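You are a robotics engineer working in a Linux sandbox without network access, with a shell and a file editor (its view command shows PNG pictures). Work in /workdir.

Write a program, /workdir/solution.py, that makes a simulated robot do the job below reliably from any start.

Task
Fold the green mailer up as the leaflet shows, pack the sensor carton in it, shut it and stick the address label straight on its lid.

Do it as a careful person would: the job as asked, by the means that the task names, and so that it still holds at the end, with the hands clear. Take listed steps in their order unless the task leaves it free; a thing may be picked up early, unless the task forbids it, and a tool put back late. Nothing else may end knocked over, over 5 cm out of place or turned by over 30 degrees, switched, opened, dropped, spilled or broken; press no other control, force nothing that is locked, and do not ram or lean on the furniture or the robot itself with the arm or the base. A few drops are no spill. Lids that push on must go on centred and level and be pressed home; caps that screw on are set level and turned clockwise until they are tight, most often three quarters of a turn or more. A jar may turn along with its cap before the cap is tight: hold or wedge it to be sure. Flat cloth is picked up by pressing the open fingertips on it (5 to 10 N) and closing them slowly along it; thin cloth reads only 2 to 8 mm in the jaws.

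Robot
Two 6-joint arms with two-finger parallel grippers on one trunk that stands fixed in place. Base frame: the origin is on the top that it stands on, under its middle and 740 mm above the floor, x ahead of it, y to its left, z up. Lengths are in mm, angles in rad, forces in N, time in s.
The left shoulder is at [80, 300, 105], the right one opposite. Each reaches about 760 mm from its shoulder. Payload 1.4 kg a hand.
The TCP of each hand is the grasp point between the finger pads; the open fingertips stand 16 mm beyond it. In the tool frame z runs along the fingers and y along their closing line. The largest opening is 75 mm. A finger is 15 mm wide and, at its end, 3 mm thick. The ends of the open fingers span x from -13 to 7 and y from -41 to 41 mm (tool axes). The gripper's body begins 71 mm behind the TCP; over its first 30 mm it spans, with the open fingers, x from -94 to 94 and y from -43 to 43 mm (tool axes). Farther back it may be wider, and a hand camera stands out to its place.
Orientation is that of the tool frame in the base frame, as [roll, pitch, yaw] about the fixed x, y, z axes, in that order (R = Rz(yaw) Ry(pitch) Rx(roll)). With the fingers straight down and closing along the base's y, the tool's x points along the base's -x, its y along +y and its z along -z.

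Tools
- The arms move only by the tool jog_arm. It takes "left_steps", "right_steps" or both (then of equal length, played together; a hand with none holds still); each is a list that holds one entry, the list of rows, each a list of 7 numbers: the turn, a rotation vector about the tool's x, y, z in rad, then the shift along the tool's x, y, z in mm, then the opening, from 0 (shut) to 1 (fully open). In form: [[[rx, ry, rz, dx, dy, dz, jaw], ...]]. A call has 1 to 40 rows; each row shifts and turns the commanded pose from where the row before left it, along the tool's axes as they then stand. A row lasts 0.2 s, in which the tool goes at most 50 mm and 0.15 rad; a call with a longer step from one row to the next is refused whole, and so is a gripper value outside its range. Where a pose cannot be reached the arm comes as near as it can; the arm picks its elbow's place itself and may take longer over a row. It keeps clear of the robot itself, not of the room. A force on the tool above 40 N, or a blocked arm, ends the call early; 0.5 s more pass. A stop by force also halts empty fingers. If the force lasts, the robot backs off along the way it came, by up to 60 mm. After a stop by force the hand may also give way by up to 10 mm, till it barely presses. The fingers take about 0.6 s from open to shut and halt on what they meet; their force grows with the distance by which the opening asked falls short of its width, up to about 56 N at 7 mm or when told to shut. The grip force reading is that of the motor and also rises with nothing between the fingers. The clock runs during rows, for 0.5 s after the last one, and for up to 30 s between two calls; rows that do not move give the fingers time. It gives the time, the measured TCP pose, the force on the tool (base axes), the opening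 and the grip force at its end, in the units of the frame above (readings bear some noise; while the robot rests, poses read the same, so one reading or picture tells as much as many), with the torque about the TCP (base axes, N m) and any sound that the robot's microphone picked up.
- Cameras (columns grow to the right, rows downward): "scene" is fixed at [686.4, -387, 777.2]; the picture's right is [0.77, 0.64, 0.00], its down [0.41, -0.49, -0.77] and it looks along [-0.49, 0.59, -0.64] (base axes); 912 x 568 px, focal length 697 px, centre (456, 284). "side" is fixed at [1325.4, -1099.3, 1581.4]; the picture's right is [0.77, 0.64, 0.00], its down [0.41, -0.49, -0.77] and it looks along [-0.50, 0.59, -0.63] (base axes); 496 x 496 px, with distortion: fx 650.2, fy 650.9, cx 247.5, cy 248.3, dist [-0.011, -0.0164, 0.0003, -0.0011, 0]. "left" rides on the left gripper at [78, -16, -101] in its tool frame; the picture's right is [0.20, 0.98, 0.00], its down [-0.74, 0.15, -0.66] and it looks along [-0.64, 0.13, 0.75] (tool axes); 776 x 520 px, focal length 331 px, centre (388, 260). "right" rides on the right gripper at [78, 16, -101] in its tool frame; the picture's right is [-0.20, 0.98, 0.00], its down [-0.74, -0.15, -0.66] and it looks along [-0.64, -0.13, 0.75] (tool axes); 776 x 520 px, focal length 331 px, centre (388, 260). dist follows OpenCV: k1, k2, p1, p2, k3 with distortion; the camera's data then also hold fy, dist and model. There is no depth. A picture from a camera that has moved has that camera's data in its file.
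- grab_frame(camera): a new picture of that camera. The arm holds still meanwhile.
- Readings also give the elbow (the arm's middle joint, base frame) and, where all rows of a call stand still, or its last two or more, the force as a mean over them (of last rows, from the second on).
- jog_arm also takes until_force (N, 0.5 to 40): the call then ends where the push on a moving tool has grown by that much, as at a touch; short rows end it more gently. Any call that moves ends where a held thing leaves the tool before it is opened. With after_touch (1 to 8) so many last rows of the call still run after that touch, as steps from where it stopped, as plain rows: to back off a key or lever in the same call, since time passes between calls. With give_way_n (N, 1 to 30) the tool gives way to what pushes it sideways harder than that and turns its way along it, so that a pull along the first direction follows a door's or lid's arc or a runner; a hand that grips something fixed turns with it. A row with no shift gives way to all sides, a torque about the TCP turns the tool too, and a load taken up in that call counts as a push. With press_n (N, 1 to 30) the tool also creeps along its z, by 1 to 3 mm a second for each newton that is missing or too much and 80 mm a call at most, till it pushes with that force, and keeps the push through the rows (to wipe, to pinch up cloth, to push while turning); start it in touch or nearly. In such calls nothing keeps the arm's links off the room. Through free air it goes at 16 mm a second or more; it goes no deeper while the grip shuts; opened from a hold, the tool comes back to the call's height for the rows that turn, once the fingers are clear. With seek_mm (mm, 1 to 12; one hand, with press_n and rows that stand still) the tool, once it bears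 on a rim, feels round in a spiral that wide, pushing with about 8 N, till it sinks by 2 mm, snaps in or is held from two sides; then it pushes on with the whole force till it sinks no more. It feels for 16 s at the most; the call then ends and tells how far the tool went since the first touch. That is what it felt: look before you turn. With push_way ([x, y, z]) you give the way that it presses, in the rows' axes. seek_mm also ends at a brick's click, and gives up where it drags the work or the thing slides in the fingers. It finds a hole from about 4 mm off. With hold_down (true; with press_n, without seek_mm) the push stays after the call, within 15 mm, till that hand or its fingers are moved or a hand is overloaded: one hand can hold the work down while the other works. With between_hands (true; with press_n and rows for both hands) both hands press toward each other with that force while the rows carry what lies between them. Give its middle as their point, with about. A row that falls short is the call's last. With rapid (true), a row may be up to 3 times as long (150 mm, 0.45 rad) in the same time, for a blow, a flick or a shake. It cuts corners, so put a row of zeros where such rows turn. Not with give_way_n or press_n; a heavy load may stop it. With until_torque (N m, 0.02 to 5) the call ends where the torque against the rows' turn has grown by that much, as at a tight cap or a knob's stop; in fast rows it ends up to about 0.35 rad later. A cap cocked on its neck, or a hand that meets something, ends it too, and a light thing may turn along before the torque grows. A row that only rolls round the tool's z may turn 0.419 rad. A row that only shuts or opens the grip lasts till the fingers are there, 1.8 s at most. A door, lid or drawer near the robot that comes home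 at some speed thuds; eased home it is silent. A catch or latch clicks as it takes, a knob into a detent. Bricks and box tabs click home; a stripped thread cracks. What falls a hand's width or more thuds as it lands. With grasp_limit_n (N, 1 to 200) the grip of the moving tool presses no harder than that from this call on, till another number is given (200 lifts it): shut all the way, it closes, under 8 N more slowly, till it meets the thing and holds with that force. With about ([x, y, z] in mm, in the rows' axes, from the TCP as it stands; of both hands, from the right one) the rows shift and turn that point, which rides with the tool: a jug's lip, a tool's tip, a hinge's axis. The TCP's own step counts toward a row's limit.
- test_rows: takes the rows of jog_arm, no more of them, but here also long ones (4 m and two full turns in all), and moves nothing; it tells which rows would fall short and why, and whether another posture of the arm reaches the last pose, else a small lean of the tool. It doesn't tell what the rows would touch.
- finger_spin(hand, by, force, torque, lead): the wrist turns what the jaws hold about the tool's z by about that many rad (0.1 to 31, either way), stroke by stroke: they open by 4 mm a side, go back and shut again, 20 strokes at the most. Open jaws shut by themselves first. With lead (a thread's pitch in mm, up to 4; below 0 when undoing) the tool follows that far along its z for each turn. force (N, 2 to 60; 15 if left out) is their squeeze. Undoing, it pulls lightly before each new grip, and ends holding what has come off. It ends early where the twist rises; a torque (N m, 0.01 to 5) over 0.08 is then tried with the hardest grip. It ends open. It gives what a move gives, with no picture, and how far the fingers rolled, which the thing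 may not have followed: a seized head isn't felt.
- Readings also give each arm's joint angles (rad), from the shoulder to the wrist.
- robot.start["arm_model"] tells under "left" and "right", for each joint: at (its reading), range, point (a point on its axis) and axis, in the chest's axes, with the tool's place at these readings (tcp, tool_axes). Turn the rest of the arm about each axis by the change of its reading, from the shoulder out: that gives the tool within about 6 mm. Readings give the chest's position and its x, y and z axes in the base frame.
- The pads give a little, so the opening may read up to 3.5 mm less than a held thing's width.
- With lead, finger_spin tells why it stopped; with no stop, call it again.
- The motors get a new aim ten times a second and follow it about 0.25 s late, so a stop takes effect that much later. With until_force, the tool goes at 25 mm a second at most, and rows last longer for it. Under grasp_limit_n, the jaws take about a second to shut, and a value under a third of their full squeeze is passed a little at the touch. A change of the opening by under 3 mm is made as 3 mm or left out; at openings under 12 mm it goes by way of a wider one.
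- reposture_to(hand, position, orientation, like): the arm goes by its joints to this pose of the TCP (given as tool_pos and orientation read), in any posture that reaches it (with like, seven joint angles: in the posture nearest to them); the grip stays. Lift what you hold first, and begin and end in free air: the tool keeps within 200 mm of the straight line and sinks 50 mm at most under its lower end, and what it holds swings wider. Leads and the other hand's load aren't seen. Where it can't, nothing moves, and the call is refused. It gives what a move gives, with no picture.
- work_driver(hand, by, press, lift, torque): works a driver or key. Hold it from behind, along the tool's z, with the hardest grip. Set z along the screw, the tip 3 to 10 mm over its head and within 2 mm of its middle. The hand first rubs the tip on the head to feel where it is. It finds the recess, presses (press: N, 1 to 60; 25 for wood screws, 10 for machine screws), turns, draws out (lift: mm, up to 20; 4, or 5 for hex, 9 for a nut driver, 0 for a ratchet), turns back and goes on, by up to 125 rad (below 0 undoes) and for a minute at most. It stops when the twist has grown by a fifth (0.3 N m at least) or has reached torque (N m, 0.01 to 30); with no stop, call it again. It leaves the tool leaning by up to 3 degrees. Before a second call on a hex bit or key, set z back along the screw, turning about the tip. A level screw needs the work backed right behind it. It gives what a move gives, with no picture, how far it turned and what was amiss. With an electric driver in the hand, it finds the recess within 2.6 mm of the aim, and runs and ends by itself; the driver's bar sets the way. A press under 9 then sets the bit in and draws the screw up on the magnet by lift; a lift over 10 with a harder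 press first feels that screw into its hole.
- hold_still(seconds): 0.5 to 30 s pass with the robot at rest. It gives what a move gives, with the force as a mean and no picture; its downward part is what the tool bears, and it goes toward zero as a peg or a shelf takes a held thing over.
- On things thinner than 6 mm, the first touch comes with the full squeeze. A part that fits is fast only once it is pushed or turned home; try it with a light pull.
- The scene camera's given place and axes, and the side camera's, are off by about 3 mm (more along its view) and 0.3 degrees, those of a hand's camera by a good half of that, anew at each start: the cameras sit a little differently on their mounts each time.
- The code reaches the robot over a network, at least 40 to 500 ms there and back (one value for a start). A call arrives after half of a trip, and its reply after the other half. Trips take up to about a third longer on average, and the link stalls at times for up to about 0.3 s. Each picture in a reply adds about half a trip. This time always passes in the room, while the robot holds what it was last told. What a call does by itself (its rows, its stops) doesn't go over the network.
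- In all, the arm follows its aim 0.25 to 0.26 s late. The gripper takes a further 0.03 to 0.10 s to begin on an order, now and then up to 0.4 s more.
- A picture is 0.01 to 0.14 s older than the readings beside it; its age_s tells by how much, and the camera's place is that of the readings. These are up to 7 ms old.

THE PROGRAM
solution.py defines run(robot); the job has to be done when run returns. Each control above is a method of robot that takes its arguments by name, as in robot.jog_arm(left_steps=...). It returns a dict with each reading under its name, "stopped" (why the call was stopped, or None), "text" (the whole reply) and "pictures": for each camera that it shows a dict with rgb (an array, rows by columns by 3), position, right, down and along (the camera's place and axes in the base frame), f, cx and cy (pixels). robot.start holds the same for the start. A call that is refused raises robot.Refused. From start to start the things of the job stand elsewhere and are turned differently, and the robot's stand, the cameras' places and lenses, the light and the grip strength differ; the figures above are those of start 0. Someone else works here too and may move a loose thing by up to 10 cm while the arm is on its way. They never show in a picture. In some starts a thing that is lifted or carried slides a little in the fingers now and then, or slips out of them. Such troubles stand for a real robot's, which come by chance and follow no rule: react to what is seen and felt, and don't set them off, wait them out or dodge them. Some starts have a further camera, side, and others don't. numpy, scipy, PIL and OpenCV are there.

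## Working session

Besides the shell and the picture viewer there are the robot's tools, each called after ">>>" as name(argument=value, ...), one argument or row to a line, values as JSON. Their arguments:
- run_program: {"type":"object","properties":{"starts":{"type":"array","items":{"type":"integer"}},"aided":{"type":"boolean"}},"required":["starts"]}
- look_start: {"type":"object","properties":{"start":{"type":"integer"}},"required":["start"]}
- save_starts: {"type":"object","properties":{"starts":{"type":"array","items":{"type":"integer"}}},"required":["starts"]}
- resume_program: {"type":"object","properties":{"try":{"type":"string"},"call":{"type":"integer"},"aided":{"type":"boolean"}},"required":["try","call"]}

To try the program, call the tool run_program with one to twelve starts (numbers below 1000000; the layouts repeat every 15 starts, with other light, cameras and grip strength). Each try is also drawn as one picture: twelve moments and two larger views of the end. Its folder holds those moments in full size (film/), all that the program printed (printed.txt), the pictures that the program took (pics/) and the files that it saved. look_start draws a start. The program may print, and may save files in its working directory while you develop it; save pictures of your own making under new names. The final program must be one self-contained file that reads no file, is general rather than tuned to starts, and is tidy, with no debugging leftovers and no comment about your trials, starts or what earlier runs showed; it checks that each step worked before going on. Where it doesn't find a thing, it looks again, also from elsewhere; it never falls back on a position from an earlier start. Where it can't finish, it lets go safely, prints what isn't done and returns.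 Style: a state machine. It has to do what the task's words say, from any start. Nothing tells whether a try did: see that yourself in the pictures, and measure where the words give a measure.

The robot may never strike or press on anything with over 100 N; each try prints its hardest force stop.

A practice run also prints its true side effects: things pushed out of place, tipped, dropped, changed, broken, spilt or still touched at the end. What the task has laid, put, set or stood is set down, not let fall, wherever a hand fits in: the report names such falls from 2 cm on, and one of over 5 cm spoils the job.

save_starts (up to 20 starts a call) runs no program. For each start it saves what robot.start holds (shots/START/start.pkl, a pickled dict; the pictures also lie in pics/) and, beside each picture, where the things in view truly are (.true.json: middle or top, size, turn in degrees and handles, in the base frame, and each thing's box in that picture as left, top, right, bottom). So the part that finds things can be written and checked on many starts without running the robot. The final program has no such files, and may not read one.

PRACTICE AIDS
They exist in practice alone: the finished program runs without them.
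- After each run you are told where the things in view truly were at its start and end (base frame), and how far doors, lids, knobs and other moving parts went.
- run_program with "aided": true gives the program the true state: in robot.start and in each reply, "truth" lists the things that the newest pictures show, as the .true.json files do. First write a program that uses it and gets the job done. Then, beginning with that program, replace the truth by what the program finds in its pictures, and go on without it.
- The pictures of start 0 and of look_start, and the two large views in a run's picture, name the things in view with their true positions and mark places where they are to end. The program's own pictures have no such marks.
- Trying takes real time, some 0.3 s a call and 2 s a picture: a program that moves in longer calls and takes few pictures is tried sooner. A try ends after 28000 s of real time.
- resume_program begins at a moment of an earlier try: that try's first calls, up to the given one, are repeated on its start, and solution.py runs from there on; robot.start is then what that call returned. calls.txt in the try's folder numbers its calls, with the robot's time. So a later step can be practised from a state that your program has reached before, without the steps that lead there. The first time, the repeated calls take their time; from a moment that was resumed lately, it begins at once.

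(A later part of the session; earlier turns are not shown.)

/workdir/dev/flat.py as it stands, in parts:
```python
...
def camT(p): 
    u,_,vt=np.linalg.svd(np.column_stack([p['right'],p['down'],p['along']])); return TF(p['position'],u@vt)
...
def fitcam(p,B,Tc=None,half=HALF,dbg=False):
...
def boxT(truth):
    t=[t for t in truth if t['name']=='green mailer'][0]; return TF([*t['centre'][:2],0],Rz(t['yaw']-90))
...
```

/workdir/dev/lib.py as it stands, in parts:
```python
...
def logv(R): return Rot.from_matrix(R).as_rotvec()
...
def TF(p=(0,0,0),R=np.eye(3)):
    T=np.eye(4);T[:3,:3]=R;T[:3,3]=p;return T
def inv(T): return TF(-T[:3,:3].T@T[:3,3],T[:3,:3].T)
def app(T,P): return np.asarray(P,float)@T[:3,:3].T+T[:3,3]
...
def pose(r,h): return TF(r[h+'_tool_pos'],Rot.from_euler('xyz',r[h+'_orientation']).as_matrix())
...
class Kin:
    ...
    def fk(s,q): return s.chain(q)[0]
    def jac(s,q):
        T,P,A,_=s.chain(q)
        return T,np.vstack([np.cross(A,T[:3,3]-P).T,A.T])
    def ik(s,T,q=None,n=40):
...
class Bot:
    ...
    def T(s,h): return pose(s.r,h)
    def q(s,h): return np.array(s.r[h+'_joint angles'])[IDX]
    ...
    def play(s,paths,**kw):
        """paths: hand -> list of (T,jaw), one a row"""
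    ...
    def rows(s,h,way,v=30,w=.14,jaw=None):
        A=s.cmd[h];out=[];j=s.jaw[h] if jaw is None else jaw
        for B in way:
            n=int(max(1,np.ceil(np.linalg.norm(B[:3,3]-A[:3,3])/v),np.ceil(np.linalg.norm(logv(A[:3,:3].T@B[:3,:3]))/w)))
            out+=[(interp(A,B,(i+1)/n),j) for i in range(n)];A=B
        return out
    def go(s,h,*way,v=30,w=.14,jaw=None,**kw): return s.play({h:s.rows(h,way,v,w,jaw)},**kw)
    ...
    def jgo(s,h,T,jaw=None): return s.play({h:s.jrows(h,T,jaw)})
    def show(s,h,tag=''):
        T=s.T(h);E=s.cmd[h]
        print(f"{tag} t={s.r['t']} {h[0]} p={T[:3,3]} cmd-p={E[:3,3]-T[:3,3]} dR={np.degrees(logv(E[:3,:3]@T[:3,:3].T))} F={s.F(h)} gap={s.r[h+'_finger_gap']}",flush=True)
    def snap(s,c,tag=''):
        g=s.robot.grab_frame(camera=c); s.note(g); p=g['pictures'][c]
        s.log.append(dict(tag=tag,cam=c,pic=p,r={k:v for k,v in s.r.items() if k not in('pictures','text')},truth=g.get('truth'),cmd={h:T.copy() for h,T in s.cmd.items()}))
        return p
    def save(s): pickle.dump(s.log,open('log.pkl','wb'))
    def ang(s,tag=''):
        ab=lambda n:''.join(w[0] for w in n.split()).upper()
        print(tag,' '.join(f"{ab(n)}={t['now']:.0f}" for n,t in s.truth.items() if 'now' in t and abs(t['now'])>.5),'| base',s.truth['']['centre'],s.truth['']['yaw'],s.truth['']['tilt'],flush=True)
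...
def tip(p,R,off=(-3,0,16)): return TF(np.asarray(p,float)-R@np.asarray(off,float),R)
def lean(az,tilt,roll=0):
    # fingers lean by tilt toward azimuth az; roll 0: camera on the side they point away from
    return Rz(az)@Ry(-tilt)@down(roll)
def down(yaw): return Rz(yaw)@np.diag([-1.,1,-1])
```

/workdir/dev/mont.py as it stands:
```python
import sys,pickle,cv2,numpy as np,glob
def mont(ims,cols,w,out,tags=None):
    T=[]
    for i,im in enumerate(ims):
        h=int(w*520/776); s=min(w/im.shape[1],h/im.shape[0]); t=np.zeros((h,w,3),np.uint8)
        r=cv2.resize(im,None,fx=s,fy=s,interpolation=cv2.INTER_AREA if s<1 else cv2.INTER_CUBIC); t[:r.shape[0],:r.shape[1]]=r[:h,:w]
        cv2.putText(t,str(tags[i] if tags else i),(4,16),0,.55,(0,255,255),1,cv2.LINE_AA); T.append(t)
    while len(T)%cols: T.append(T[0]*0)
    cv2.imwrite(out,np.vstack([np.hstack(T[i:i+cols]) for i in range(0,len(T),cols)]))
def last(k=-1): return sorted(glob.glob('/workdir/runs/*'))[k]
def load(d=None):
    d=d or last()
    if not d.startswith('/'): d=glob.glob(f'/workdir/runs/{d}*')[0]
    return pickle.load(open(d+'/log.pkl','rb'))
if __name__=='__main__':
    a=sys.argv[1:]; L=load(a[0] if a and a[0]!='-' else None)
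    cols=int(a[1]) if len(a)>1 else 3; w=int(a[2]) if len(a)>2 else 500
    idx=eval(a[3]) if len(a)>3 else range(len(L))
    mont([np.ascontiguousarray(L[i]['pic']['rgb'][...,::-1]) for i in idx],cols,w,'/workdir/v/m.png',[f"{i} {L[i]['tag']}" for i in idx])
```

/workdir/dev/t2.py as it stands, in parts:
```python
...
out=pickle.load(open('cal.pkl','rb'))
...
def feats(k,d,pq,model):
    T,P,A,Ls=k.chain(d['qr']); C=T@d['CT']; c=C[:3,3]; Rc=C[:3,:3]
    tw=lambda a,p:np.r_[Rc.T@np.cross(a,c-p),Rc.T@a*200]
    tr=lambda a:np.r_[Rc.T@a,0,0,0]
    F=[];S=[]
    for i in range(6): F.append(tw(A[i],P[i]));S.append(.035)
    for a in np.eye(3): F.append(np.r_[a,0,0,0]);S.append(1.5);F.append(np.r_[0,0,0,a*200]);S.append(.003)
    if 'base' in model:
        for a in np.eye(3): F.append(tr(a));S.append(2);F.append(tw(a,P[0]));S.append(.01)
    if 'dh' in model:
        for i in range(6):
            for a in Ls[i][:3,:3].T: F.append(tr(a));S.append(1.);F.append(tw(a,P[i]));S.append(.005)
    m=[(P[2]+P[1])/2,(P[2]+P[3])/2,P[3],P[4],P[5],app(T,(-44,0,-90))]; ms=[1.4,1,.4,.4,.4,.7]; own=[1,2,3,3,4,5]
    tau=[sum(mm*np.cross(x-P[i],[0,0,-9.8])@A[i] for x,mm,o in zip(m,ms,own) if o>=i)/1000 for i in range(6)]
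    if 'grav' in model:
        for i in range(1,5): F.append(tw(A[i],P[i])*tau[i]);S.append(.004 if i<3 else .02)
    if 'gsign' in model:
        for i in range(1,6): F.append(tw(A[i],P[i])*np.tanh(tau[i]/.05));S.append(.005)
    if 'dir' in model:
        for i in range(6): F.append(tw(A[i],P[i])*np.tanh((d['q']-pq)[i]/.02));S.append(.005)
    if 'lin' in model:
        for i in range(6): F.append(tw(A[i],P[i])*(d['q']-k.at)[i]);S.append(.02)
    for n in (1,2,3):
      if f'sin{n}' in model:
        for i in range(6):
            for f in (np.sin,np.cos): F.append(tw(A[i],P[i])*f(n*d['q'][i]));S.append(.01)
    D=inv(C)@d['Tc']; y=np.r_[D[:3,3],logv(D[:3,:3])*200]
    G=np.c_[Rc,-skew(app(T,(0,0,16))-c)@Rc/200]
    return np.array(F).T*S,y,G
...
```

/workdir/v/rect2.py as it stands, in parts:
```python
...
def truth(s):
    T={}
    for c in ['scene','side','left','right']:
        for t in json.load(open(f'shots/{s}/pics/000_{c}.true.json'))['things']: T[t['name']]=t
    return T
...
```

```bash
cd /workdir/dev; cat >> t2.py <<'E'
print()
for key in [(10,'left'),(14,'left')]:
    k,D=out[key];X=[];pq=k.at
    for d in D:
        if d['e']<.7 and d['n']>80:
            F,y,G=feats(k,d,pq,'base dir grav'); Cv=np.linalg.inv(d['H']/1.5**2)+np.eye(6)*.3**2; X.append((F,y,G,np.linalg.inv(Cv),d,pq))
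        pq=d['q']
    Hs=sum(F.T@W@F for F,y,G,W,*_ in X)+np.eye(X[0][0].shape[1]); bs=sum(F.T@W@y for F,y,G,W,*_ in X); x=np.linalg.solve(Hs,bs)
    print(key,'base',x[12:18]*np.tile([2,.57],3),'grav',x[18:22])
    for F,y,G,W,d,pq in X:
        r=y-F@x; T,J=k.jac(d['qr']); Rc=(T@d['CT'])[:3,:3]
        print(d['n'],f"{d['e']:.2f}",G@r,np.degrees(Rc@r[3:]/200),'sd',np.sqrt(np.diag(G@np.linalg.inv(d['H'])@G.T)),d['q'],d['T'][:3,3].round())
E
sed -i "s/^for model in \[.*/for model in []:/" t2.py; python3 t2.py
```

```text
(10, 'left') base [ 6.6   0.03  1.52 -0.26 -1.96  0.03] grav [0.05 0.01 0.41 0.76]
148 0.24 [-0.19 -0.16 -0.36] [-0.13  0.01 -0.06] sd [0.39 0.83 0.62] [ 0.1  -0.13  1.83  1.21  1.51 -0.47] [313. 283. 151.]
116 0.22 [-0.43  1.53  0.49] [-0.13 -0.12  0.17] sd [0.65 0.69 0.46] [ 0.2  -0.09  2.24  0.52  0.74 -1.1 ] [347. 141.  82.]
132 0.44 [1.12 0.76 0.46] [ 0.18  0.36 -0.43] sd [0.4  0.27 0.27] [ 0.78 -0.36  2.4   0.7   1.19 -1.01] [216. 108.  63.]
140 0.24 [ 0.46 -0.87 -1.21] [-0.15  0.05 -0.19] sd [0.5  0.32 0.42] [-0.38 -0.37  2.34  0.82  0.83 -1.63] [324. 319.  97.]
146 0.34 [-0.59  0.27  0.12] [-0.   -0.15  0.25] sd [0.53 0.42 0.21] [ 0.61 -0.59  2.39  0.93  1.17 -1.63] [232. 152. 105.]
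94 0.24 [ 2.19  0.04 -1.69] [-0.46 -0.25 -0.39] sd [2.35 0.81 1.09] [ 0.44 -0.71  2.54  0.54  1.48 -0.73] [289. 209. 104.]
97 0.19 [-3.29 -2.59 -2.32] [ 0.37 -1.48  0.48] sd [1.48 1.04 0.54] [0.56 0.38 1.28 1.41 1.32 0.02] [326.  82. 150.]
173 0.23 [ 0.34  1.48 -1.17] [-0.14 -0.01 -0.02] sd [0.27 0.47 0.38] [ 0.67 -0.15  2.09  1.16  2.21 -0.53] [290. 267. 139.]
122 0.38 [-0.91 -0.4   0.54] [ 0.32 -0.4   0.15] sd [0.28 0.28 0.19] [ 1.01 -0.59  2.52  0.64  1.41 -1.52] [208.  94.  86.]
119 0.17 [-3.66 -3.28  0.31] [ 0.75 -0.85  0.8 ] sd [0.98 1.12 0.29] [ 0.58  0.12  1.56  1.24  1.65 -0.41] [340. 152. 158.]
105 0.43 [-1.62 -2.2   3.34] [ 0.87 -0.53  0.2 ] sd [1.26 1.54 1.5 ] [ 0.72  0.31  1.23  1.35  1.6  -1.11] [378.  78. 188.]
173 0.27 [-0.28 -0.56  0.56] [-0.01 -0.07 -0.05] sd [0.39 0.3  0.3 ] [ 0.16 -0.23  1.91  1.04  1.66 -1.59] [372. 308. 179.]
174 0.28 [-0.35  1.08  0.49] [-0.02 -0.02  0.02] sd [0.98 0.37 0.75] [-0.05 -0.07  1.66  1.35  1.22 -1.55] [357. 300. 186.]
133 0.26 [-2.42 -0.26 -1.28] [-0.15 -0.66  0.13] sd [0.87 0.45 0.62] [ 1.04  0.09  1.63  1.32  1.93 -0.25] [258.  96. 162.]
137 0.29 [-0.91  0.32  0.32] [-0.    0.05 -0.18] sd [0.85 0.82 0.29] [ 0.37 -0.24  1.84  1.31  1.88  1.03] [288. 227. 171.]
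139 0.25 [0.32 1.   0.61] [-0.16  0.13 -0.06] sd [0.59 0.56 0.4 ] [0.35 0.07 1.71 1.38 1.75 0.94] [303. 205. 132.]
119 0.64 [-0.07 -0.38  0.23] [ 0.14 -0.08 -0.12] sd [0.31 0.39 0.21] [ 0.25 -0.07  2.19  1.21  2.21  1.96] [284. 311.  60.]
220 0.50 [-0.74 -0.29 -0.23] [-0.08 -0.25  0.01] sd [0.3  0.3  0.34] [ 0.59 -0.51  2.15  1.01  1.2   1.02] [192.  99. 177.]
109 0.16 [ 0.64 -2.8  -1.65] [-0.03 -0.51  0.85] sd [0.45 0.94 0.31] [ 1.13 -0.32  2.44  0.43  2.2   0.18] [254. 105.  78.]
174 0.28 [ 4.17  0.54 -5.23] [-1.05 -0.36 -0.78] sd [0.68 0.22 0.89] [-0.17  0.25  1.62  1.38  1.14 -0.95] [348. 312. 109.]
129 0.25 [-0.11 -1.37  0.94] [0.58 0.28 0.16] sd [0.73 1.41 1.04] [ 0.26  0.18  1.42  1.34  1.45 -0.51] [374. 218. 175.]
(14, 'left') base [ 6.65  0.16 -1.67 -1.14 -2.04 -0.  ] grav [-0.02 -0.2   0.51  0.65]
117 0.33 [ 2.69  3.08 -3.21] [-1.16 -0.21 -0.64] sd [1.07 0.92 0.78] [ 0.11 -0.14  1.84  1.2   1.51 -0.47] [312. 282. 150.]
113 0.24 [ 0.7   0.42 -0.52] [0.04 0.14 0.04] sd [0.51 0.66 1.66] [1.16 0.02 1.8  1.15 2.01 0.59] [216.  60. 130.]
144 0.68 [-0.01  3.1   4.84] [-0.15 -0.81  0.62] sd [0.27 0.5  0.73] [-0.18  0.3   1.91  1.26  1.06  1.27] [331. 229.  74.]
141 0.39 [-1.27  0.36 -1.1 ] [-0.12 -0.67  0.01] sd [0.44 1.2  0.53] [ 0.42 -0.33  2.09  1.06  1.41  0.15] [248. 179. 129.]
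224 0.58 [-0.38  0.03 -0.33] [-0.08 -0.08  0.01] sd [0.27 0.27 0.31] [ 0.33 -0.06  2.08  1.16  0.98  1.18] [234. 108. 125.]
143 0.37 [-1.74  1.47  2.64] [-0.77 -0.01 -0.55] sd [1.04 0.86 1.01] [ 0.18 -0.01  1.68  1.33  1.74  1.13] [338. 239. 162.]
116 0.55 [-2.77 -0.14 -1.42] [-0.1  -1.16  0.12] sd [1.06 0.89 1.13] [0.89 0.08 1.63 1.27 1.86 0.27] [270.  99. 152.]
138 0.26 [-0.72 -3.63 -2.02] [ 0.53 -0.48  0.78] sd [0.43 0.92 0.37] [ 0.91 -0.25  2.03  1.08  1.74  0.1 ] [221. 134. 126.]
116 0.25 [ 2.17  1.14 -1.29] [0.01 0.23 0.18] sd [0.45 0.35 0.75] [0.6  0.36 1.6  1.28 2.13 1.16] [355. 162.  81.]
104 0.40 [-0.72  2.79 -1.  ] [-0.47 -0.65 -0.27] sd [0.99 0.94 0.7 ] [-0.34 -0.69  2.27  0.9   1.28  0.62] [280. 300. 168.]
146 0.40 [-0.34  0.97  0.34] [-0.24 -0.01 -0.13] sd [0.99 0.82 0.49] [ 0.36 -0.25  1.85  1.3   1.88  1.03] [287. 229. 171.]
155 0.50 [-0.91 -0.94  0.84] [ 0.06 -0.16 -0.18] sd [0.61 0.68 0.78] [0.35 0.07 1.72 1.37 1.75 0.95] [302. 204. 132.]
123 0.53 [-3.19  0.8  -0.37] [-0.15 -1.27  0.31] sd [0.71 0.4  0.31] [ 0.59 -0.51  2.13  1.01  1.2   1.02] [194.  97. 183.]
155 0.30 [-0.34 -1.16 -0.14] [ 0.   -0.11 -0.41] sd [0.52 0.22 0.41] [0.58 0.1  2.   1.21 2.21 1.54] [303. 216.  66.]
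137 0.33 [-1.16 -0.14  0.31] [-0.11 -0.19 -0.32] sd [0.54 0.36 0.27] [0.72 0.07 2.06 1.08 2.22 0.98] [284. 197.  63.]
136 0.39 [-0.71 -1.3  -0.21] [ 0.53 -0.25 -0.51] sd [0.37 0.54 0.31] [ 0.27 -0.11  2.14  1.26  2.24  1.95] [292. 311.  84.]
155 0.43 [-2.59  2.66  3.54] [-0.96 -0.19 -0.52] sd [0.82 1.09 0.61] [ 0.06 -0.05  1.65  1.43  1.53  0.81] [309. 248. 181.]
139 0.41 [-2.34  0.32  1.72] [-0.32 -0.33 -0.44] sd [1.12 0.88 0.74] [ 0.24 -0.35  2.    1.1   1.74  1.2 ] [306. 227. 161.]
120 0.49 [ 0.91  0.11 -0.22] [-0.35  0.71  0.48] sd [0.35 0.26 0.16] [-0.11 -0.38  2.36  0.77  1.77  0.85] [294. 326.  71.]
122 0.36 [-0.08  0.54  1.04] [-0.55  0.13 -0.18] sd [1.19 0.66 0.85] [ 0.5  -0.21  2.14  0.91  2.28  1.6 ] [345. 228. 114.]
179 0.42 [ 0.37 -0.36 -0.75] [-0.09  0.38 -0.01] sd [0.59 0.53 0.36] [-0.08 -0.13  1.9   1.2   0.96  1.13] [322. 192. 189.]
```

```bash
cd /workdir/dev; python3 - <<'E'
s=open('t2.py').read()
s=s[:s.index('for model in []')]
s=s.replace("F.append(tr(a));S.append(2);F.append(tw(a,P[0]));S.append(.01)","F.append(tr(a));S.append(10);F.append(tw(a,P[0]));S.append(.01)")
s=s.replace("    if 'dh' in model:","""    if 'tool' in model:
        for a in T[:3,:3].T: F.append(tr(a));S.append(10);F.append(tw(a,T[:3,3]));S.append(.03)
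    if 'dh' in model:""")
s+='''
for model in ['base','tool','base tool','base dir grav','base tool dir grav gsign']:
  print(model)
  for key,(k,D) in out.items():
    X=[];pq=k.at
    for d in D:
        if d['e']<.7 and d['n']>80:
            F,y,G=feats(k,d,pq,model); Cv=np.linalg.inv(d['H']/1.5**2)+np.eye(6)*.3**2; X.append((F,y,G,np.linalg.inv(Cv)))
        pq=d['q']
    Hs=sum(F.T@W@F for F,y,G,W,*_ in X)+np.eye(X[0][0].shape[1]); bs=sum(F.T@W@y for F,y,G,W,*_ in X); x=np.linalg.solve(Hs,bs)
    E=[G@(y-F@np.linalg.solve(Hs-F.T@W@F,bs-F.T@W@y)) for F,y,G,W in X]
    ev=-.5*(sum(y@W@y for F,y,G,W in X)-bs@np.linalg.solve(Hs,bs))-.5*np.linalg.slogdet(Hs)[1]
    print(' ',key,np.sqrt(np.mean(np.square(E),0)),round(ev),'q',x[:6]*2,'t',x[12:18:2]*10,'r',x[13:18:2]*.57,x[18:])
'''
open('t2.py','w').write(s)
E
python3 t2.py
```

```text
base
  (10, 'left') [1.74 1.63 1.83] -179 q [-0.43 -0.42 -0.27  2.12 -1.25  0.83] t [ 7.81  0.9  -4.83] r [0.25 0.01 0.03] []
  (10, 'right') [1.14 0.79 0.71] -167 q [0.69 0.01 0.25 0.46 2.11 2.92] t [ 4.47 -1.34  1.09] r [-0.32 -0.19  0.06] []
  (14, 'left') [1.53 1.71 1.89] -195 q [-0.01  0.36 -0.57  2.36  0.32 -1.95] t [ 7.1  -2.21 -6.  ] r [ 0.16 -0.77  0.  ] []
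  (14, 'right') [1.38 1.17 1.3 ] -156 q [-0.08 -0.15  0.56 -2.74 -0.54 -1.49] t [-9.56 -2.63  3.82] r [-0.53 -0.24 -0.01] []
tool
  (10, 'left') [3.03 2.79 2.2 ] -634 q [-0.93  0.73 -0.28  0.95 -0.96  0.19] t [-0.38 -1.69 -1.09] r [ 0.04 -0.06 -0.03] []
  (10, 'right') [1.36 0.93 0.78] -215 q [ 0.32  0.42 -0.26  0.74  2.27  1.42] t [-0.81  1.27 -1.73] r [-0.04  0.02  0.34] []
  (14, 'left') [2.04 2.06 3.09] -627 q [ 0.12  1.2  -1.36  1.65  0.75 -1.09] t [1.7  0.21 0.19] r [-0.02 -0.01  0.26] []
  (14, 'right') [2.09 1.76 2.86] -561 q [ 0.81 -1.1   1.95 -2.86 -0.16 -0.56] t [-2.14  0.75 -0.65] r [-0.02 -0.01 -0.14] []
base tool
  (10, 'left') [1.74 1.64 1.83] -188 q [-0.43 -0.43 -0.27  2.13 -1.25  0.48] t [ 7.82  0.87 -4.91] r [0.25 0.02 0.03] [-0.03  0.   -0.18 -0.1  -0.27 -0.18]
  (10, 'right') [1.15 0.79 0.71] -176 q [0.69 0.   0.26 0.47 2.11 1.7 ] t [ 4.5  -1.27  0.94] r [-0.31 -0.2   0.06] [-0.08 -0.05  0.14  0.02 -0.16  0.71]
  (14, 'left') [1.54 1.72 1.89] -202 q [-0.01  0.37 -0.55  2.34  0.32 -1.14] t [ 7.17 -2.21 -6.02] r [ 0.15 -0.77  0.  ] [ 0.03  0.06  0.04 -0.1  -0.35  0.48]
  (14, 'right') [1.38 1.18 1.31] -165 q [-0.08 -0.15  0.56 -2.74 -0.54 -0.87] t [-9.6  -2.65  3.82] r [-0.53 -0.24 -0.01] [-0.21 -0.05  0.05  0.04  0.07 -0.38]
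base dir grav
  (10, 'left') [1.74 1.51 1.74] -137 q [-0.39 -0.13 -0.26  1.84 -1.25  0.8 ] t [ 6.8   1.54 -2.36] r [ 0.03 -0.26  0.03] [ 0.06 -0.05  0.4   0.75 -0.66  0.05  0.05  0.02 -0.13 -0.16]
  (10, 'right') [0.78 0.64 0.6 ] -125 q [ 0.65  0.26 -0.7   0.43  2.13  2.86] t [ 4.06 -1.33  0.87] r [ 0.25 -0.39  0.05] [ 0.13  0.53  0.18  0.67 -0.48 -0.05  0.02  0.08 -0.12 -0.08]
  (14, 'left') [1.66 1.75 1.93] -169 q [ 0.    0.82  0.    1.91  0.19 -1.92] t [ 6.89 -1.75 -2.51] r [ 0.17 -1.12 -0.  ] [-0.01 -0.3   0.52  0.64 -0.48 -0.1   0.03  0.18 -0.21 -0.03]
  (14, 'right') [1.11 1.01 1.32] -117 q [-0.01 -0.05  0.33 -2.54 -0.58 -1.43] t [-8.67 -2.18  1.8 ] r [-0.01 -0.52 -0.  ] [ 0.13 -0.03  0.26  0.84 -0.48 -0.   -0.01 -0.08  0.07 -0.06]
base tool dir grav gsign
  (10, 'left') [1.73 1.46 1.74] -145 q [-0.41 -0.09 -0.08  1.64 -1.24  0.44] t [ 6.7   1.37 -1.71] r [ 0.03 -0.25  0.03] [-0.05 -0.02 -0.17 -0.11  0.01 -0.17  0.05 -0.06  0.27  0.66 -0.01 -0.01  0.53  0.12  0.   -0.64  0.04  0.07 -0.02 -0.11 -0.19]
  (10, 'right') [0.76 0.63 0.59] -135 q [ 0.66  0.2  -0.63  0.44  2.14  1.67] t [ 4.11 -1.26  0.66] r [ 0.23 -0.38  0.05] [-0.11 -0.06  0.12  0.03 -0.08  0.7   0.14  0.49  0.18  0.49  0.01 -0.04  0.03  0.25 -0.06 -0.49 -0.06  0.02  0.07 -0.04 -0.08]
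  (14, 'left') [1.59 1.68 1.98] -177 q [-0.04  0.9   0.1   1.97  0.12 -1.15] t [ 6.91 -1.83 -2.83] r [ 0.15 -1.12  0.  ] [ 0.    0.06  0.05 -0.19 -0.11  0.49 -0.08 -0.41  0.38  0.48  0.06  0.01  0.41  0.2  -0.01 -0.47  0.03  0.12  0.16 -0.19 -0.05]
  (14, 'right') [1.1  1.03 1.32] -125 q [ 0.02 -0.09  0.41 -2.52 -0.59 -0.82] t [-8.39 -2.17  1.81] r [ 0.04 -0.54  0.  ] [-0.19 -0.03  0.03  0.03  0.12 -0.36  0.14 -0.05  0.28  0.55 -0.01  0.03 -0.18  0.44  0.01 -0.47 -0.01 -0.02 -0.08  0.05 -0.06]
```

```bash
cd /workdir/dev; cat >> lib.py <<'E'
KP=np.array([80,80,80,10,10,10.])
def load_pose(b,h,T,F,off=(0,0,16)):
    """the command that makes the point off of a hand resting at T push with F"""
    k=b.kin[h];q,_=k.ik(T,b.q(h));C,J=k.jac(q);F=np.asarray(F,float)
    tau=J.T@np.r_[F,np.cross(C[:3,:3]@off,F)]/1000
    return k.fk(q+tau/KP)
E
cat > exp.py <<'E'
from lib import *
import flat,cal
def corr(b,h,B):
    p=b.snap(h,'cal'); Tc,n,e=flat.fitcam(p,B); T=b.T(h); Tt=Tc@inv(flat.camT(p))@T
    print('corr',h,n,round(e,2),Tt[:3,3]-T[:3,3],np.degrees(logv(T[:3,:3].T@Tt[:3,:3]))); return inv(Tt)@T
def run(robot):
    b=Bot(robot); L,R='left','right'; b.test=False
    b.snap('scene'); B=cal.boxT(b.log[-1]['truth']); Y=b.truth['']['yaw']-90; W=lambda *p: app(B,p)
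    for x in [200,220,240,260,280,300,320,300,280,260,240,220,200]:
        T=TF((x,200+(x-200)/3,130),down(0)); b.play({L:b.rows(L,[T]*3)}); b.snap(L,'scan')
    b.jgo(L,TF((330,300,120),down(0)))
    RR=lean(75,25,0)
    b.jgo(R,tip(W(-30,-75,60),RR),jaw=0); CR=corr(b,R,B)
    T=tip(W(-30,-75,3),RR)@CR
    b.go(R,TF((0,0,5))@T,v=15);b.go(R,load_pose(b,R,T,(0,0,-8)),v=5); b.show(R,'hold'); b.ang()
    B=cal.boxT(b.r['truth'])
    RL=lean(Y+180,15,180)
    b.jgo(L,tip(W(125,50,60),RL),jaw=0); CL=corr(b,L,B)
    g=lambda u,z,v=50: tip(W(u,v,z),RL,(3,0,16))@CL
    b.go(L,g(120,8)); b.show(L)
    b.go(L,g(120,-2),v=5); b.show(L,'table'); b.snap(L,'table')
    T0=b.T(L); U=B[:3,0]
    for f in (2,4,6):
        b.go(L,load_pose(b,L,TF(-U*5)@T0,-U*f+(0,0,-1)),v=5); b.show(L,f'f{f}'); b.ang()
    b.snap(L,'edge'); T0=b.T(L)
    for z in (0,2,4,7,10,15):
        b.go(L,load_pose(b,L,TF((0,0,z))@T0,-U*4+(0,0,1)),v=5); b.show(L,f'z{z}'); b.ang()
    b.snap(L,'up')
    b.save()
E
```

```text
(no output)
```

>>> run_program(
  starts=[8],
  aided=true,
)

```text
start 8: the program ran to its end; ended at 41 s after 48 calls; force stops 0; side effects: post box is still touched; picture: runs/009_start8/film.png
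truly, at the start (base frame, mm): green mailer middle [192.0, 220.0, 2.0], turned 81.0 degrees; sensor carton middle [122.0, -114.0, 16.0], turned 89.0 degrees; green mailer inside top [188.0, 221.0, 3.0], turned 81.0 degrees; address label middle [130.0, 556.0, 75.0], turned 89.0 degrees; green mailer right front ear middle [292.0, 316.0, 2.0], turned to -0.0 degrees (shut 90.0, open 0.0); green mailer front wall middle [276.0, 207.0, 2.0], turned to 0.0 degrees (shut 90.0, open 0.0); green mailer right outer wall middle [210.0, 337.0, 2.0], turned to -0.0 degrees (shut 90.0, open 0.0); green mailer right wall top middle [214.0, 369.0, 2.0], turned to 0.0 degrees (shut 90.0, open 0.0); green mailer right inner wall middle [219.0, 400.0, 2.0], turned to 0.0 degrees (shut 90.0, open 0.0); green mailer left front ear middle [258.0, 99.0, 2.0], turned to -0.0 degrees (shut 90.0, open 0.0); green mailer right back ear middle [125.0, 342.0, 2.0], turned to 0.0 degrees (shut 90.0, open 0.0); green mailer left outer wall middle [174.0, 104.0, 2.0], turned to -0.0 degrees (shut 90.0, open 0.0); green mailer back wall middle [107.0, 233.0, 2.0], turned to -0.0 degrees (shut 90.0, open 0.0); green mailer left wall top middle [169.0, 72.0, 2.0], turned to 0.0 degrees (shut 90.0, open 0.0); green mailer left inner wall middle [164.0, 41.0, 2.0], turned to 0.0 degrees (shut 90.0, open 0.0); green mailer left back ear middle [92.0, 125.0, 2.0], turned to 0.0 degrees (shut 90.0, open 0.0)
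truly, at the end (base frame, mm): green mailer middle [191.0, 220.0, 2.0], turned 81.0 degrees; sensor carton middle [122.0, -114.0, 16.0], turned 89.0 degrees; green mailer inside top [187.0, 220.0, 3.0], turned 81.0 degrees; address label middle [130.0, 556.0, 75.0], turned 89.0 degrees; green mailer left outer wall middle [174.0, 104.0, 2.0], turned to 0.0 degrees (shut 90.0, open 0.0); green mailer left back ear middle [92.0, 124.0, 2.0], turned to 0.0 degrees (shut 90.0, open 0.0); green mailer front wall middle [275.0, 207.0, 2.0], turned to -0.0 degrees (shut 90.0, open 0.0); green mailer left wall top middle [169.0, 72.0, 2.0], turned to -0.0 degrees (shut 90.0, open 0.0); green mailer right front ear middle [291.0, 316.0, 2.0], turned to 0.0 degrees (shut 90.0, open 0.0); green mailer back wall middle [106.0, 233.0, 2.0], turned to 0.0 degrees (shut 90.0, open 0.0); green mailer left inner wall middle [164.0, 40.0, 2.0], turned to -0.0 degrees (shut 90.0, open 0.0); green mailer right outer wall middle [209.0, 336.0, 2.0], turned to -0.0 degrees (shut 90.0, open 0.0); green mailer left front ear middle [258.0, 99.0, 2.0], turned to 0.0 degrees (shut 90.0, open 0.0); green mailer right wall top middle [214.0, 368.0, 2.0], turned to -0.0 degrees (shut 90.0, open 0.0); green mailer left lid wing middle [8.0, 148.0, 2.0], turned to 0.0 degrees (shut 90.0, open 0.0); green mailer right inner wall middle [218.0, 399.0, 2.0], turned to -0.0 degrees (shut 90.0, open 0.0)
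truly, parts that move: green mailer right front ear turns from 90 (shut) to 0 (open) degrees: -0 at the start, -0 to -0 on the way, 0 at the end; green mailer front wall turns from 90 (shut) to 0 (open) degrees: 0 at the start, 0 to 0 on the way, -0 at the end; green mailer right outer wall turns from 90 (shut) to 0 (open) degrees: -0 at the start, -0 to -0 on the way, -0 at the end; green mailer right wall top turns from 90 (shut) to 0 (open) degrees: 0 at the start, 0 to 0 on the way, -0 at the end; green mailer right inner wall turns from 90 (shut) to 0 (open) degrees: 0 at the start, 0 to 0 on the way, -0 at the end; green mailer left front ear turns from 90 (shut) to 0 (open) degrees: -0 at the start, -0 to -0 on the way, 0 at the end; green mailer right back ear turns from 90 (shut) to 0 (open) degrees: 0 at the start, 0 to 0 on the way, 0 at the end; green mailer left outer wall turns from 90 (shut) to 0 (open) degrees: -0 at the start, -0 to -0 on the way, 0 at the end
corr right 156 0.24 [-7.1  3.3 -1.7] [ 0.1 -1.  -1. ]
hold t=27.5 r p=[152.9 135.8  20. ] cmd-p=[ -3.4 -23.6 -30.9] dR=[-6.6  1.4 -0.3] F=[ 0.2 -0.4  9.2] gap=0.0
  | base [192.0, 220.0, 2.0] 81.0 0
corr left 127 0.24 [ 2.2  1.8 -0.4] [ 0.4 -1.  -2.7]
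 t=29.9 l p=[323.9 247.9  25.8] cmd-p=[-1.1  0.1 -2.6] dR=[ 0.1  0.4 -0.5] F=[ 0.5 -0.4  0.6] gap=0.0
table t=30.9 l p=[323.1 247.7  17.2] cmd-p=[-0.3  0.3 -4. ] dR=[ 0.1  0.3 -0.5] F=[ 0.3 -0.4  2.8] gap=0.0
f2 t=32.4 l p=[316.9 248.3  17.4] cmd-p=[-10.    2.1   1.4] dR=[0.4 2.3 0.1] F=[2.3 0.5 1.8] gap=0.0
  | base [192.0, 220.0, 2.0] 81.0 0
f4 t=33.5 l p=[301.1 251.5  23.7] cmd-p=[-6.8  1.  -0.5] dR=[ 0.   1.5 -0.1] F=[ 1.1  0.5 -0.2] gap=0.0
  | base [191.0, 220.0, 2.0] 81.0 0
f6 t=34.7 l p=[284.7 254.4  28.3] cmd-p=[-2.5  0.2 -0. ] dR=[ 0.1  0.6 -0.1] F=[-0.6  0.2 -0.1] gap=0.0
  | base [191.0, 220.0, 2.0] 81.0 0
z0 t=36.7 l p=[262.5 257.8  41.3] cmd-p=[-1.4  0.6  0.7] dR=[-0.   0.5  0.2] F=[-1.2  0.4 -0.4] gap=0.0
  | base [191.0, 220.0, 2.0] 81.0 0
z2 t=37.5 l p=[261.3 258.   43. ] cmd-p=[-0.2  0.4  1. ] dR=[-0.1  0.1  0.2] F=[ 0.7 -0.3 -0.9] gap=0.0
  | base [191.0, 220.0, 2.0] 81.0 0
z4 t=38.3 l p=[260.7 257.8  44. ] cmd-p=[0.5 0.6 2.1] dR=[-0.  -0.1  0.1] F=[-0.2 -0.3 -0.6] gap=0.0
  | base [191.0, 220.0, 2.0] 81.0 0
z7 t=39.1 l p=[260.8 258.6  45.9] cmd-p=[ 0.5 -0.2  3.2] dR=[-0.2 -0.4  0.1] F=[-0.3  0.6  0.7] gap=0.0
  | base [191.0, 220.0, 2.0] 81.0 0
z10 t=39.9 l p=[260.  258.2  49.3] cmd-p=[1.4 0.2 2.8] dR=[-0.2 -0.4  0.2] F=[ 0.   0.  -0.6] gap=0.0
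  | base [191.0, 220.0, 2.0] 81.0 0
z15 t=40.9 l p=[260.8 258.5  54.2] cmd-p=[ 0.7 -0.2  2.9] dR=[-0.2 -0.4  0.1] F=[ 0.1 -0.8 -1.4] gap=0.0
  | base [191.0, 220.0, 2.0] 81.0 0
```

```bash
cd /workdir/dev; cat > t3.py <<'E'
from lib import *
import flat,cal
from mont import load
L=load(); B=cal.boxT(L[0]['truth'])
for l in L:
    if l['tag']=='scan':
        p=l['pic']; Tc,n,e=flat.fitcam(p,B); T=pose(l['r'],'left'); Tt=Tc@inv(flat.camT(p))@T
        print(n,round(e,2),T[:3,3],Tt[:3,3]-T[:3,3],np.degrees(logv(Tt[:3,:3]@T[:3,:3].T)))
E
python3 t3.py; python3 mont.py - 3 500 "[-3,-2,-1]"
```

```text
183 0.36 [200.7 198.4 129.5] [ 2.  -0.2  0.1] [ 0.4 -0.4  2.9]
185 0.39 [216.  205.9 129. ] [ 0.9 -1.   0.2] [ 0.4 -0.3  2.7]
178 0.35 [237.1 213.9 129.6] [ 0.4 -1.6  0.1] [ 0.5 -0.7  2.8]
147 0.28 [257.9 220.4 129.2] [-0.6 -2.8 -0.1] [ 0.8 -1.1  2.8]
129 0.32 [276.8 226.7 129.4] [-0.8 -2.6 -0.1] [ 0.7 -1.2  2.7]
114 0.16 [297.7 233.4 129.7] [0.3 2.6 1.3] [-0.8 -0.6  2.3]
113 0.2 [319.9 239.5 130.5] [0.7 2.5 2. ] [-1.1 -0.5  2.3]
117 0.16 [301.3 234.3 129.4] [0.6 3.7 1.5] [-0.8 -0.6  2.5]
119 0.17 [281.  227.1 129.6] [0.4 3.9 0.6] [-0.7 -0.9  2.5]
145 0.27 [261.3 219.6 129.7] [-0.5 -2.7 -0.5] [ 0.9 -1.2  3.1]
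172 0.33 [241.6 212.5 129.8] [ 0.7 -1.5 -0.5] [ 0.6 -0.9  3. ]
186 0.38 [222.2 205.8 130.2] [1.9 0.1 0.5] [ 0.3 -0.3  2.9]
180 0.36 [201.4 199.4 129.7] [ 1.7 -0.   0.1] [ 0.4 -0.3  2.9]
```

```bash
cd /workdir/dev; cat > exp.py <<'E'
from lib import *
import flat,cal
def corr(b,h,B):
    p=b.snap(h,'cal'); Tc,n,e=flat.fitcam(p,B); T=b.T(h); Tt=Tc@inv(flat.camT(p))@T
    print('corr',h,n,round(e,2),Tt[:3,3]-T[:3,3],np.degrees(logv(T[:3,:3].T@Tt[:3,:3]))); return inv(Tt)@T
def run(robot):
    b=Bot(robot); L,R='left','right'; b.test=False
    b.snap('scene'); B=cal.boxT(b.log[-1]['truth']); Y=b.truth['']['yaw']-90; W=lambda *p: app(B,p)
    RR=lean(75,25,0)
    b.jgo(R,tip(W(-30,-75,60),RR),jaw=0); CR=corr(b,R,B)
    T=tip(W(-30,-75,3),RR)@CR
    b.go(R,TF((0,0,5))@T,v=15);b.go(R,load_pose(b,R,T,(0,0,-8)),v=5); b.show(R,'hold'); b.ang()
    B=cal.boxT(b.r['truth'])
    RL=lean(Y+180,12,90); off=np.array([0,37.5,16]); U=B[:3,0]
    if (RL@off)@U<0: off[1]*=-1
    b.jgo(L,tip(W(125,50,60),RL,off),jaw=1); CL=corr(b,L,B)
    g=lambda u,z,v=50: tip(W(u,v,z),RL,off)@CL
    P=lambda: app(inv(B)@b.T(L)@inv(CL),off)
    def st(t): print(t,P(),b.F(L),end=' '); b.ang()
    b.go(L,g(121,8)); st('above')
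    b.go(L,g(121,-2),v=5); st('table'); b.snap(L,'table')
    T0=b.T(L); T1=TF(-U*6)@T0
    for f in (1,2,3,4):
        b.go(L,load_pose(b,L,T1,-U*f+(0,0,-2),off),v=5); st(f'f{f}')
    b.snap(L,'edge'); T0=b.T(L)
    for z in (0,1,2,4,7,10,15):
        b.go(L,load_pose(b,L,TF((0,0,z))@T0,-U*4+(0,0,0),off),v=5); st(f'z{z}')
    b.snap(L,'up')
    b.save()
E
```

```text
(no output)
```

>>> run_program(
  starts=[8],
  aided=true,
)

```text
start 8: the program ran to its end; ended at 24 s after 23 calls; force stops 0; side effects: post box is still touched; picture: runs/010_start8/film.png
truly, at the start (base frame, mm): green mailer middle [192.0, 220.0, 2.0], turned 81.0 degrees; sensor carton middle [122.0, -114.0, 16.0], turned 89.0 degrees; green mailer inside top [188.0, 221.0, 3.0], turned 81.0 degrees; address label middle [130.0, 556.0, 75.0], turned 89.0 degrees; green mailer right front ear middle [292.0, 316.0, 2.0], turned to -0.0 degrees (shut 90.0, open 0.0); green mailer front wall middle [276.0, 207.0, 2.0], turned to 0.0 degrees (shut 90.0, open 0.0); green mailer right outer wall middle [210.0, 337.0, 2.0], turned to -0.0 degrees (shut 90.0, open 0.0); green mailer right wall top middle [214.0, 369.0, 2.0], turned to 0.0 degrees (shut 90.0, open 0.0); green mailer right inner wall middle [219.0, 400.0, 2.0], turned to 0.0 degrees (shut 90.0, open 0.0); green mailer left front ear middle [258.0, 99.0, 2.0], turned to -0.0 degrees (shut 90.0, open 0.0); green mailer right back ear middle [125.0, 342.0, 2.0], turned to 0.0 degrees (shut 90.0, open 0.0); green mailer left outer wall middle [174.0, 104.0, 2.0], turned to -0.0 degrees (shut 90.0, open 0.0); green mailer back wall middle [107.0, 233.0, 2.0], turned to -0.0 degrees (shut 90.0, open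 0.0); green mailer left wall top middle [169.0, 72.0, 2.0], turned to 0.0 degrees (shut 90.0, open 0.0); green mailer left inner wall middle [164.0, 41.0, 2.0], turned to 0.0 degrees (shut 90.0, open 0.0); green mailer left back ear middle [92.0, 125.0, 2.0], turned to 0.0 degrees (shut 90.0, open 0.0)
truly, at the end (base frame, mm): green mailer middle [188.0, 222.0, 2.0], turned 83.0 degrees; sensor carton middle [122.0, -114.0, 16.0], turned 89.0 degrees; green mailer inside top [184.0, 222.0, 3.0], turned 83.0 degrees; address label middle [130.0, 556.0, 75.0], turned 89.0 degrees; green mailer left outer wall middle [174.0, 105.0, 2.0], turned to 0.8 degrees (shut 90.0, open 0.0); green mailer left back ear middle [92.0, 122.0, 2.0], turned to 1.4 degrees (shut 90.0, open 0.0); green mailer front wall middle [272.0, 212.0, 2.0], turned to 0.3 degrees (shut 90.0, open 0.0); green mailer left wall top middle [171.0, 73.0, 2.0], turned to -0.0 degrees (shut 90.0, open 0.0); green mailer right front ear middle [284.0, 321.0, 2.0], turned to -0.0 degrees (shut 90.0, open 0.0); green mailer right outer wall middle [201.0, 338.0, 2.0], turned to 0.0 degrees (shut 90.0, open 0.0); green mailer back wall middle [103.0, 232.0, 2.0], turned to 0.1 degrees (shut 90.0, open 0.0); green mailer left inner wall middle [167.0, 41.0, 3.0], turned to -0.0 degrees (shut 90.0, open 0.0); green mailer left front ear middle [259.0, 103.0, 2.0], turned to 0.9 degrees (shut 90.0, open 0.0); green mailer right wall top middle [205.0, 371.0, 2.0], turned to -0.0 degrees (shut 90.0, open 0.0); green mailer left lid wing middle [7.0, 144.0, 2.0], turned to 1.3 degrees (shut 90.0, open 0.0); green mailer right inner wall middle [209.0, 402.0, 2.0], turned to -0.0 degrees (shut 90.0, open 0.0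)
truly, parts that move: green mailer right front ear turns from 90 (shut) to 0 (open) degrees: -0 at the start, -0 to -0 on the way, -0 at the end; green mailer front wall turns from 90 (shut) to 0 (open) degrees: 0 at the start, 0 to 4.3 on the way, 0.3 at the end; green mailer right outer wall turns from 90 (shut) to 0 (open) degrees: -0 at the start, -0 to -0 on the way, 0 at the end; green mailer right wall top turns from 90 (shut) to 0 (open) degrees: 0 at the start, 0 to 0 on the way, -0 at the end; green mailer right inner wall turns from 90 (shut) to 0 (open) degrees: 0 at the start, 0 to 0 on the way, -0 at the end; green mailer left front ear turns from 90 (shut) to 0 (open) degrees: -0 at the start, -0 to 0.9 on the way, 0.9 at the end; green mailer right back ear turns from 90 (shut) to 0 (open) degrees: 0 at the start, 0 to 0 on the way, -0 at the end; green mailer left outer wall turns from 90 (shut) to 0 (open) degrees: -0 at the start, -0 to 0.8 on the way, 0.8 at the end
corr right 157 0.24 [-8.2  3.8 -1.8] [ 0.3 -1.1 -1.2]
hold t=7.6 r p=[154.4 135.1  20.1] cmd-p=[ -3.7 -23.3 -30.8] dR=[-6.7  1.5 -0.2] F=[-0.2  0.2  9.3] gap=0.0
  | base [192.0, 219.0, 2.0] 81.0 0
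corr left 163 0.33 [-0.5  2.2  0.6] [-0.3 -0.1 -3.2]
above [121.8  50.5   9.6] [ 0.3 -0.1  0.9]   | base [192.0, 219.0, 2.0] 81.0 0
table [121.   50.4   0.2] [-1.  -0.1  2.9]   | base [192.0, 219.0, 2.0] 81.0 0
f1 [120.1  50.5   0. ] [0.7 1.2 2. ]   | base [192.0, 219.0, 2.0] 81.0 0
f2 [116.   50.1  -0.1] [1.2 0.4 2.3]   | base [192.0, 219.0, 2.0] 81.0 0
f3 [114.7  50.5  -0.1] [ 1.3 -0.6  2.9]   | base [192.0, 219.0, 2.0] 81.0 0
f4 [111.9  50.3  -0.1] [3.2 1.3 0.5]   | base [192.0, 219.0, 2.0] 81.0 0
z0 [110.4  51.5   0. ] [1.9 0.9 0.1]   | base [191.0, 220.0, 2.0] 82.0 0
z1 [109.6  52.8   0.3] [ 2.9  1.  -0.3]   | base [190.0, 220.0, 2.0] 82.0 0
z2 [109.5  52.9   0.2] [ 3.3 -0.4 -1.1]   | base [190.0, 220.0, 2.0] 82.0 0
z4 [109.1  53.1   2. ] [ 3.3  0.1 -2.3]  FW=2 | base [190.0, 220.0, 2.0] 82.0 0
z7 [108.8  53.8   3.4] [ 3.6  1.8 -0.7]  FW=3 | base [189.0, 221.0, 2.0] 82.0 0
z10 [107.5  54.5   6.6] [ 3.2  1.5 -1.7]  FW=4 LOW=1 LBE=1 | base [189.0, 221.0, 3.0] 83.0 1
z15 [87.6 55.6 13.1] [1.4 0.1 0.7]  LFE=1 LOW=1 LBE=1 LLW=1 | base [188.0, 222.0, 2.0] 83.0 0
```

```bash
cd /workdir/dev; python3 mont.py - 3 600 "[-3,-2,-1]"
```

```text
(no output)
```

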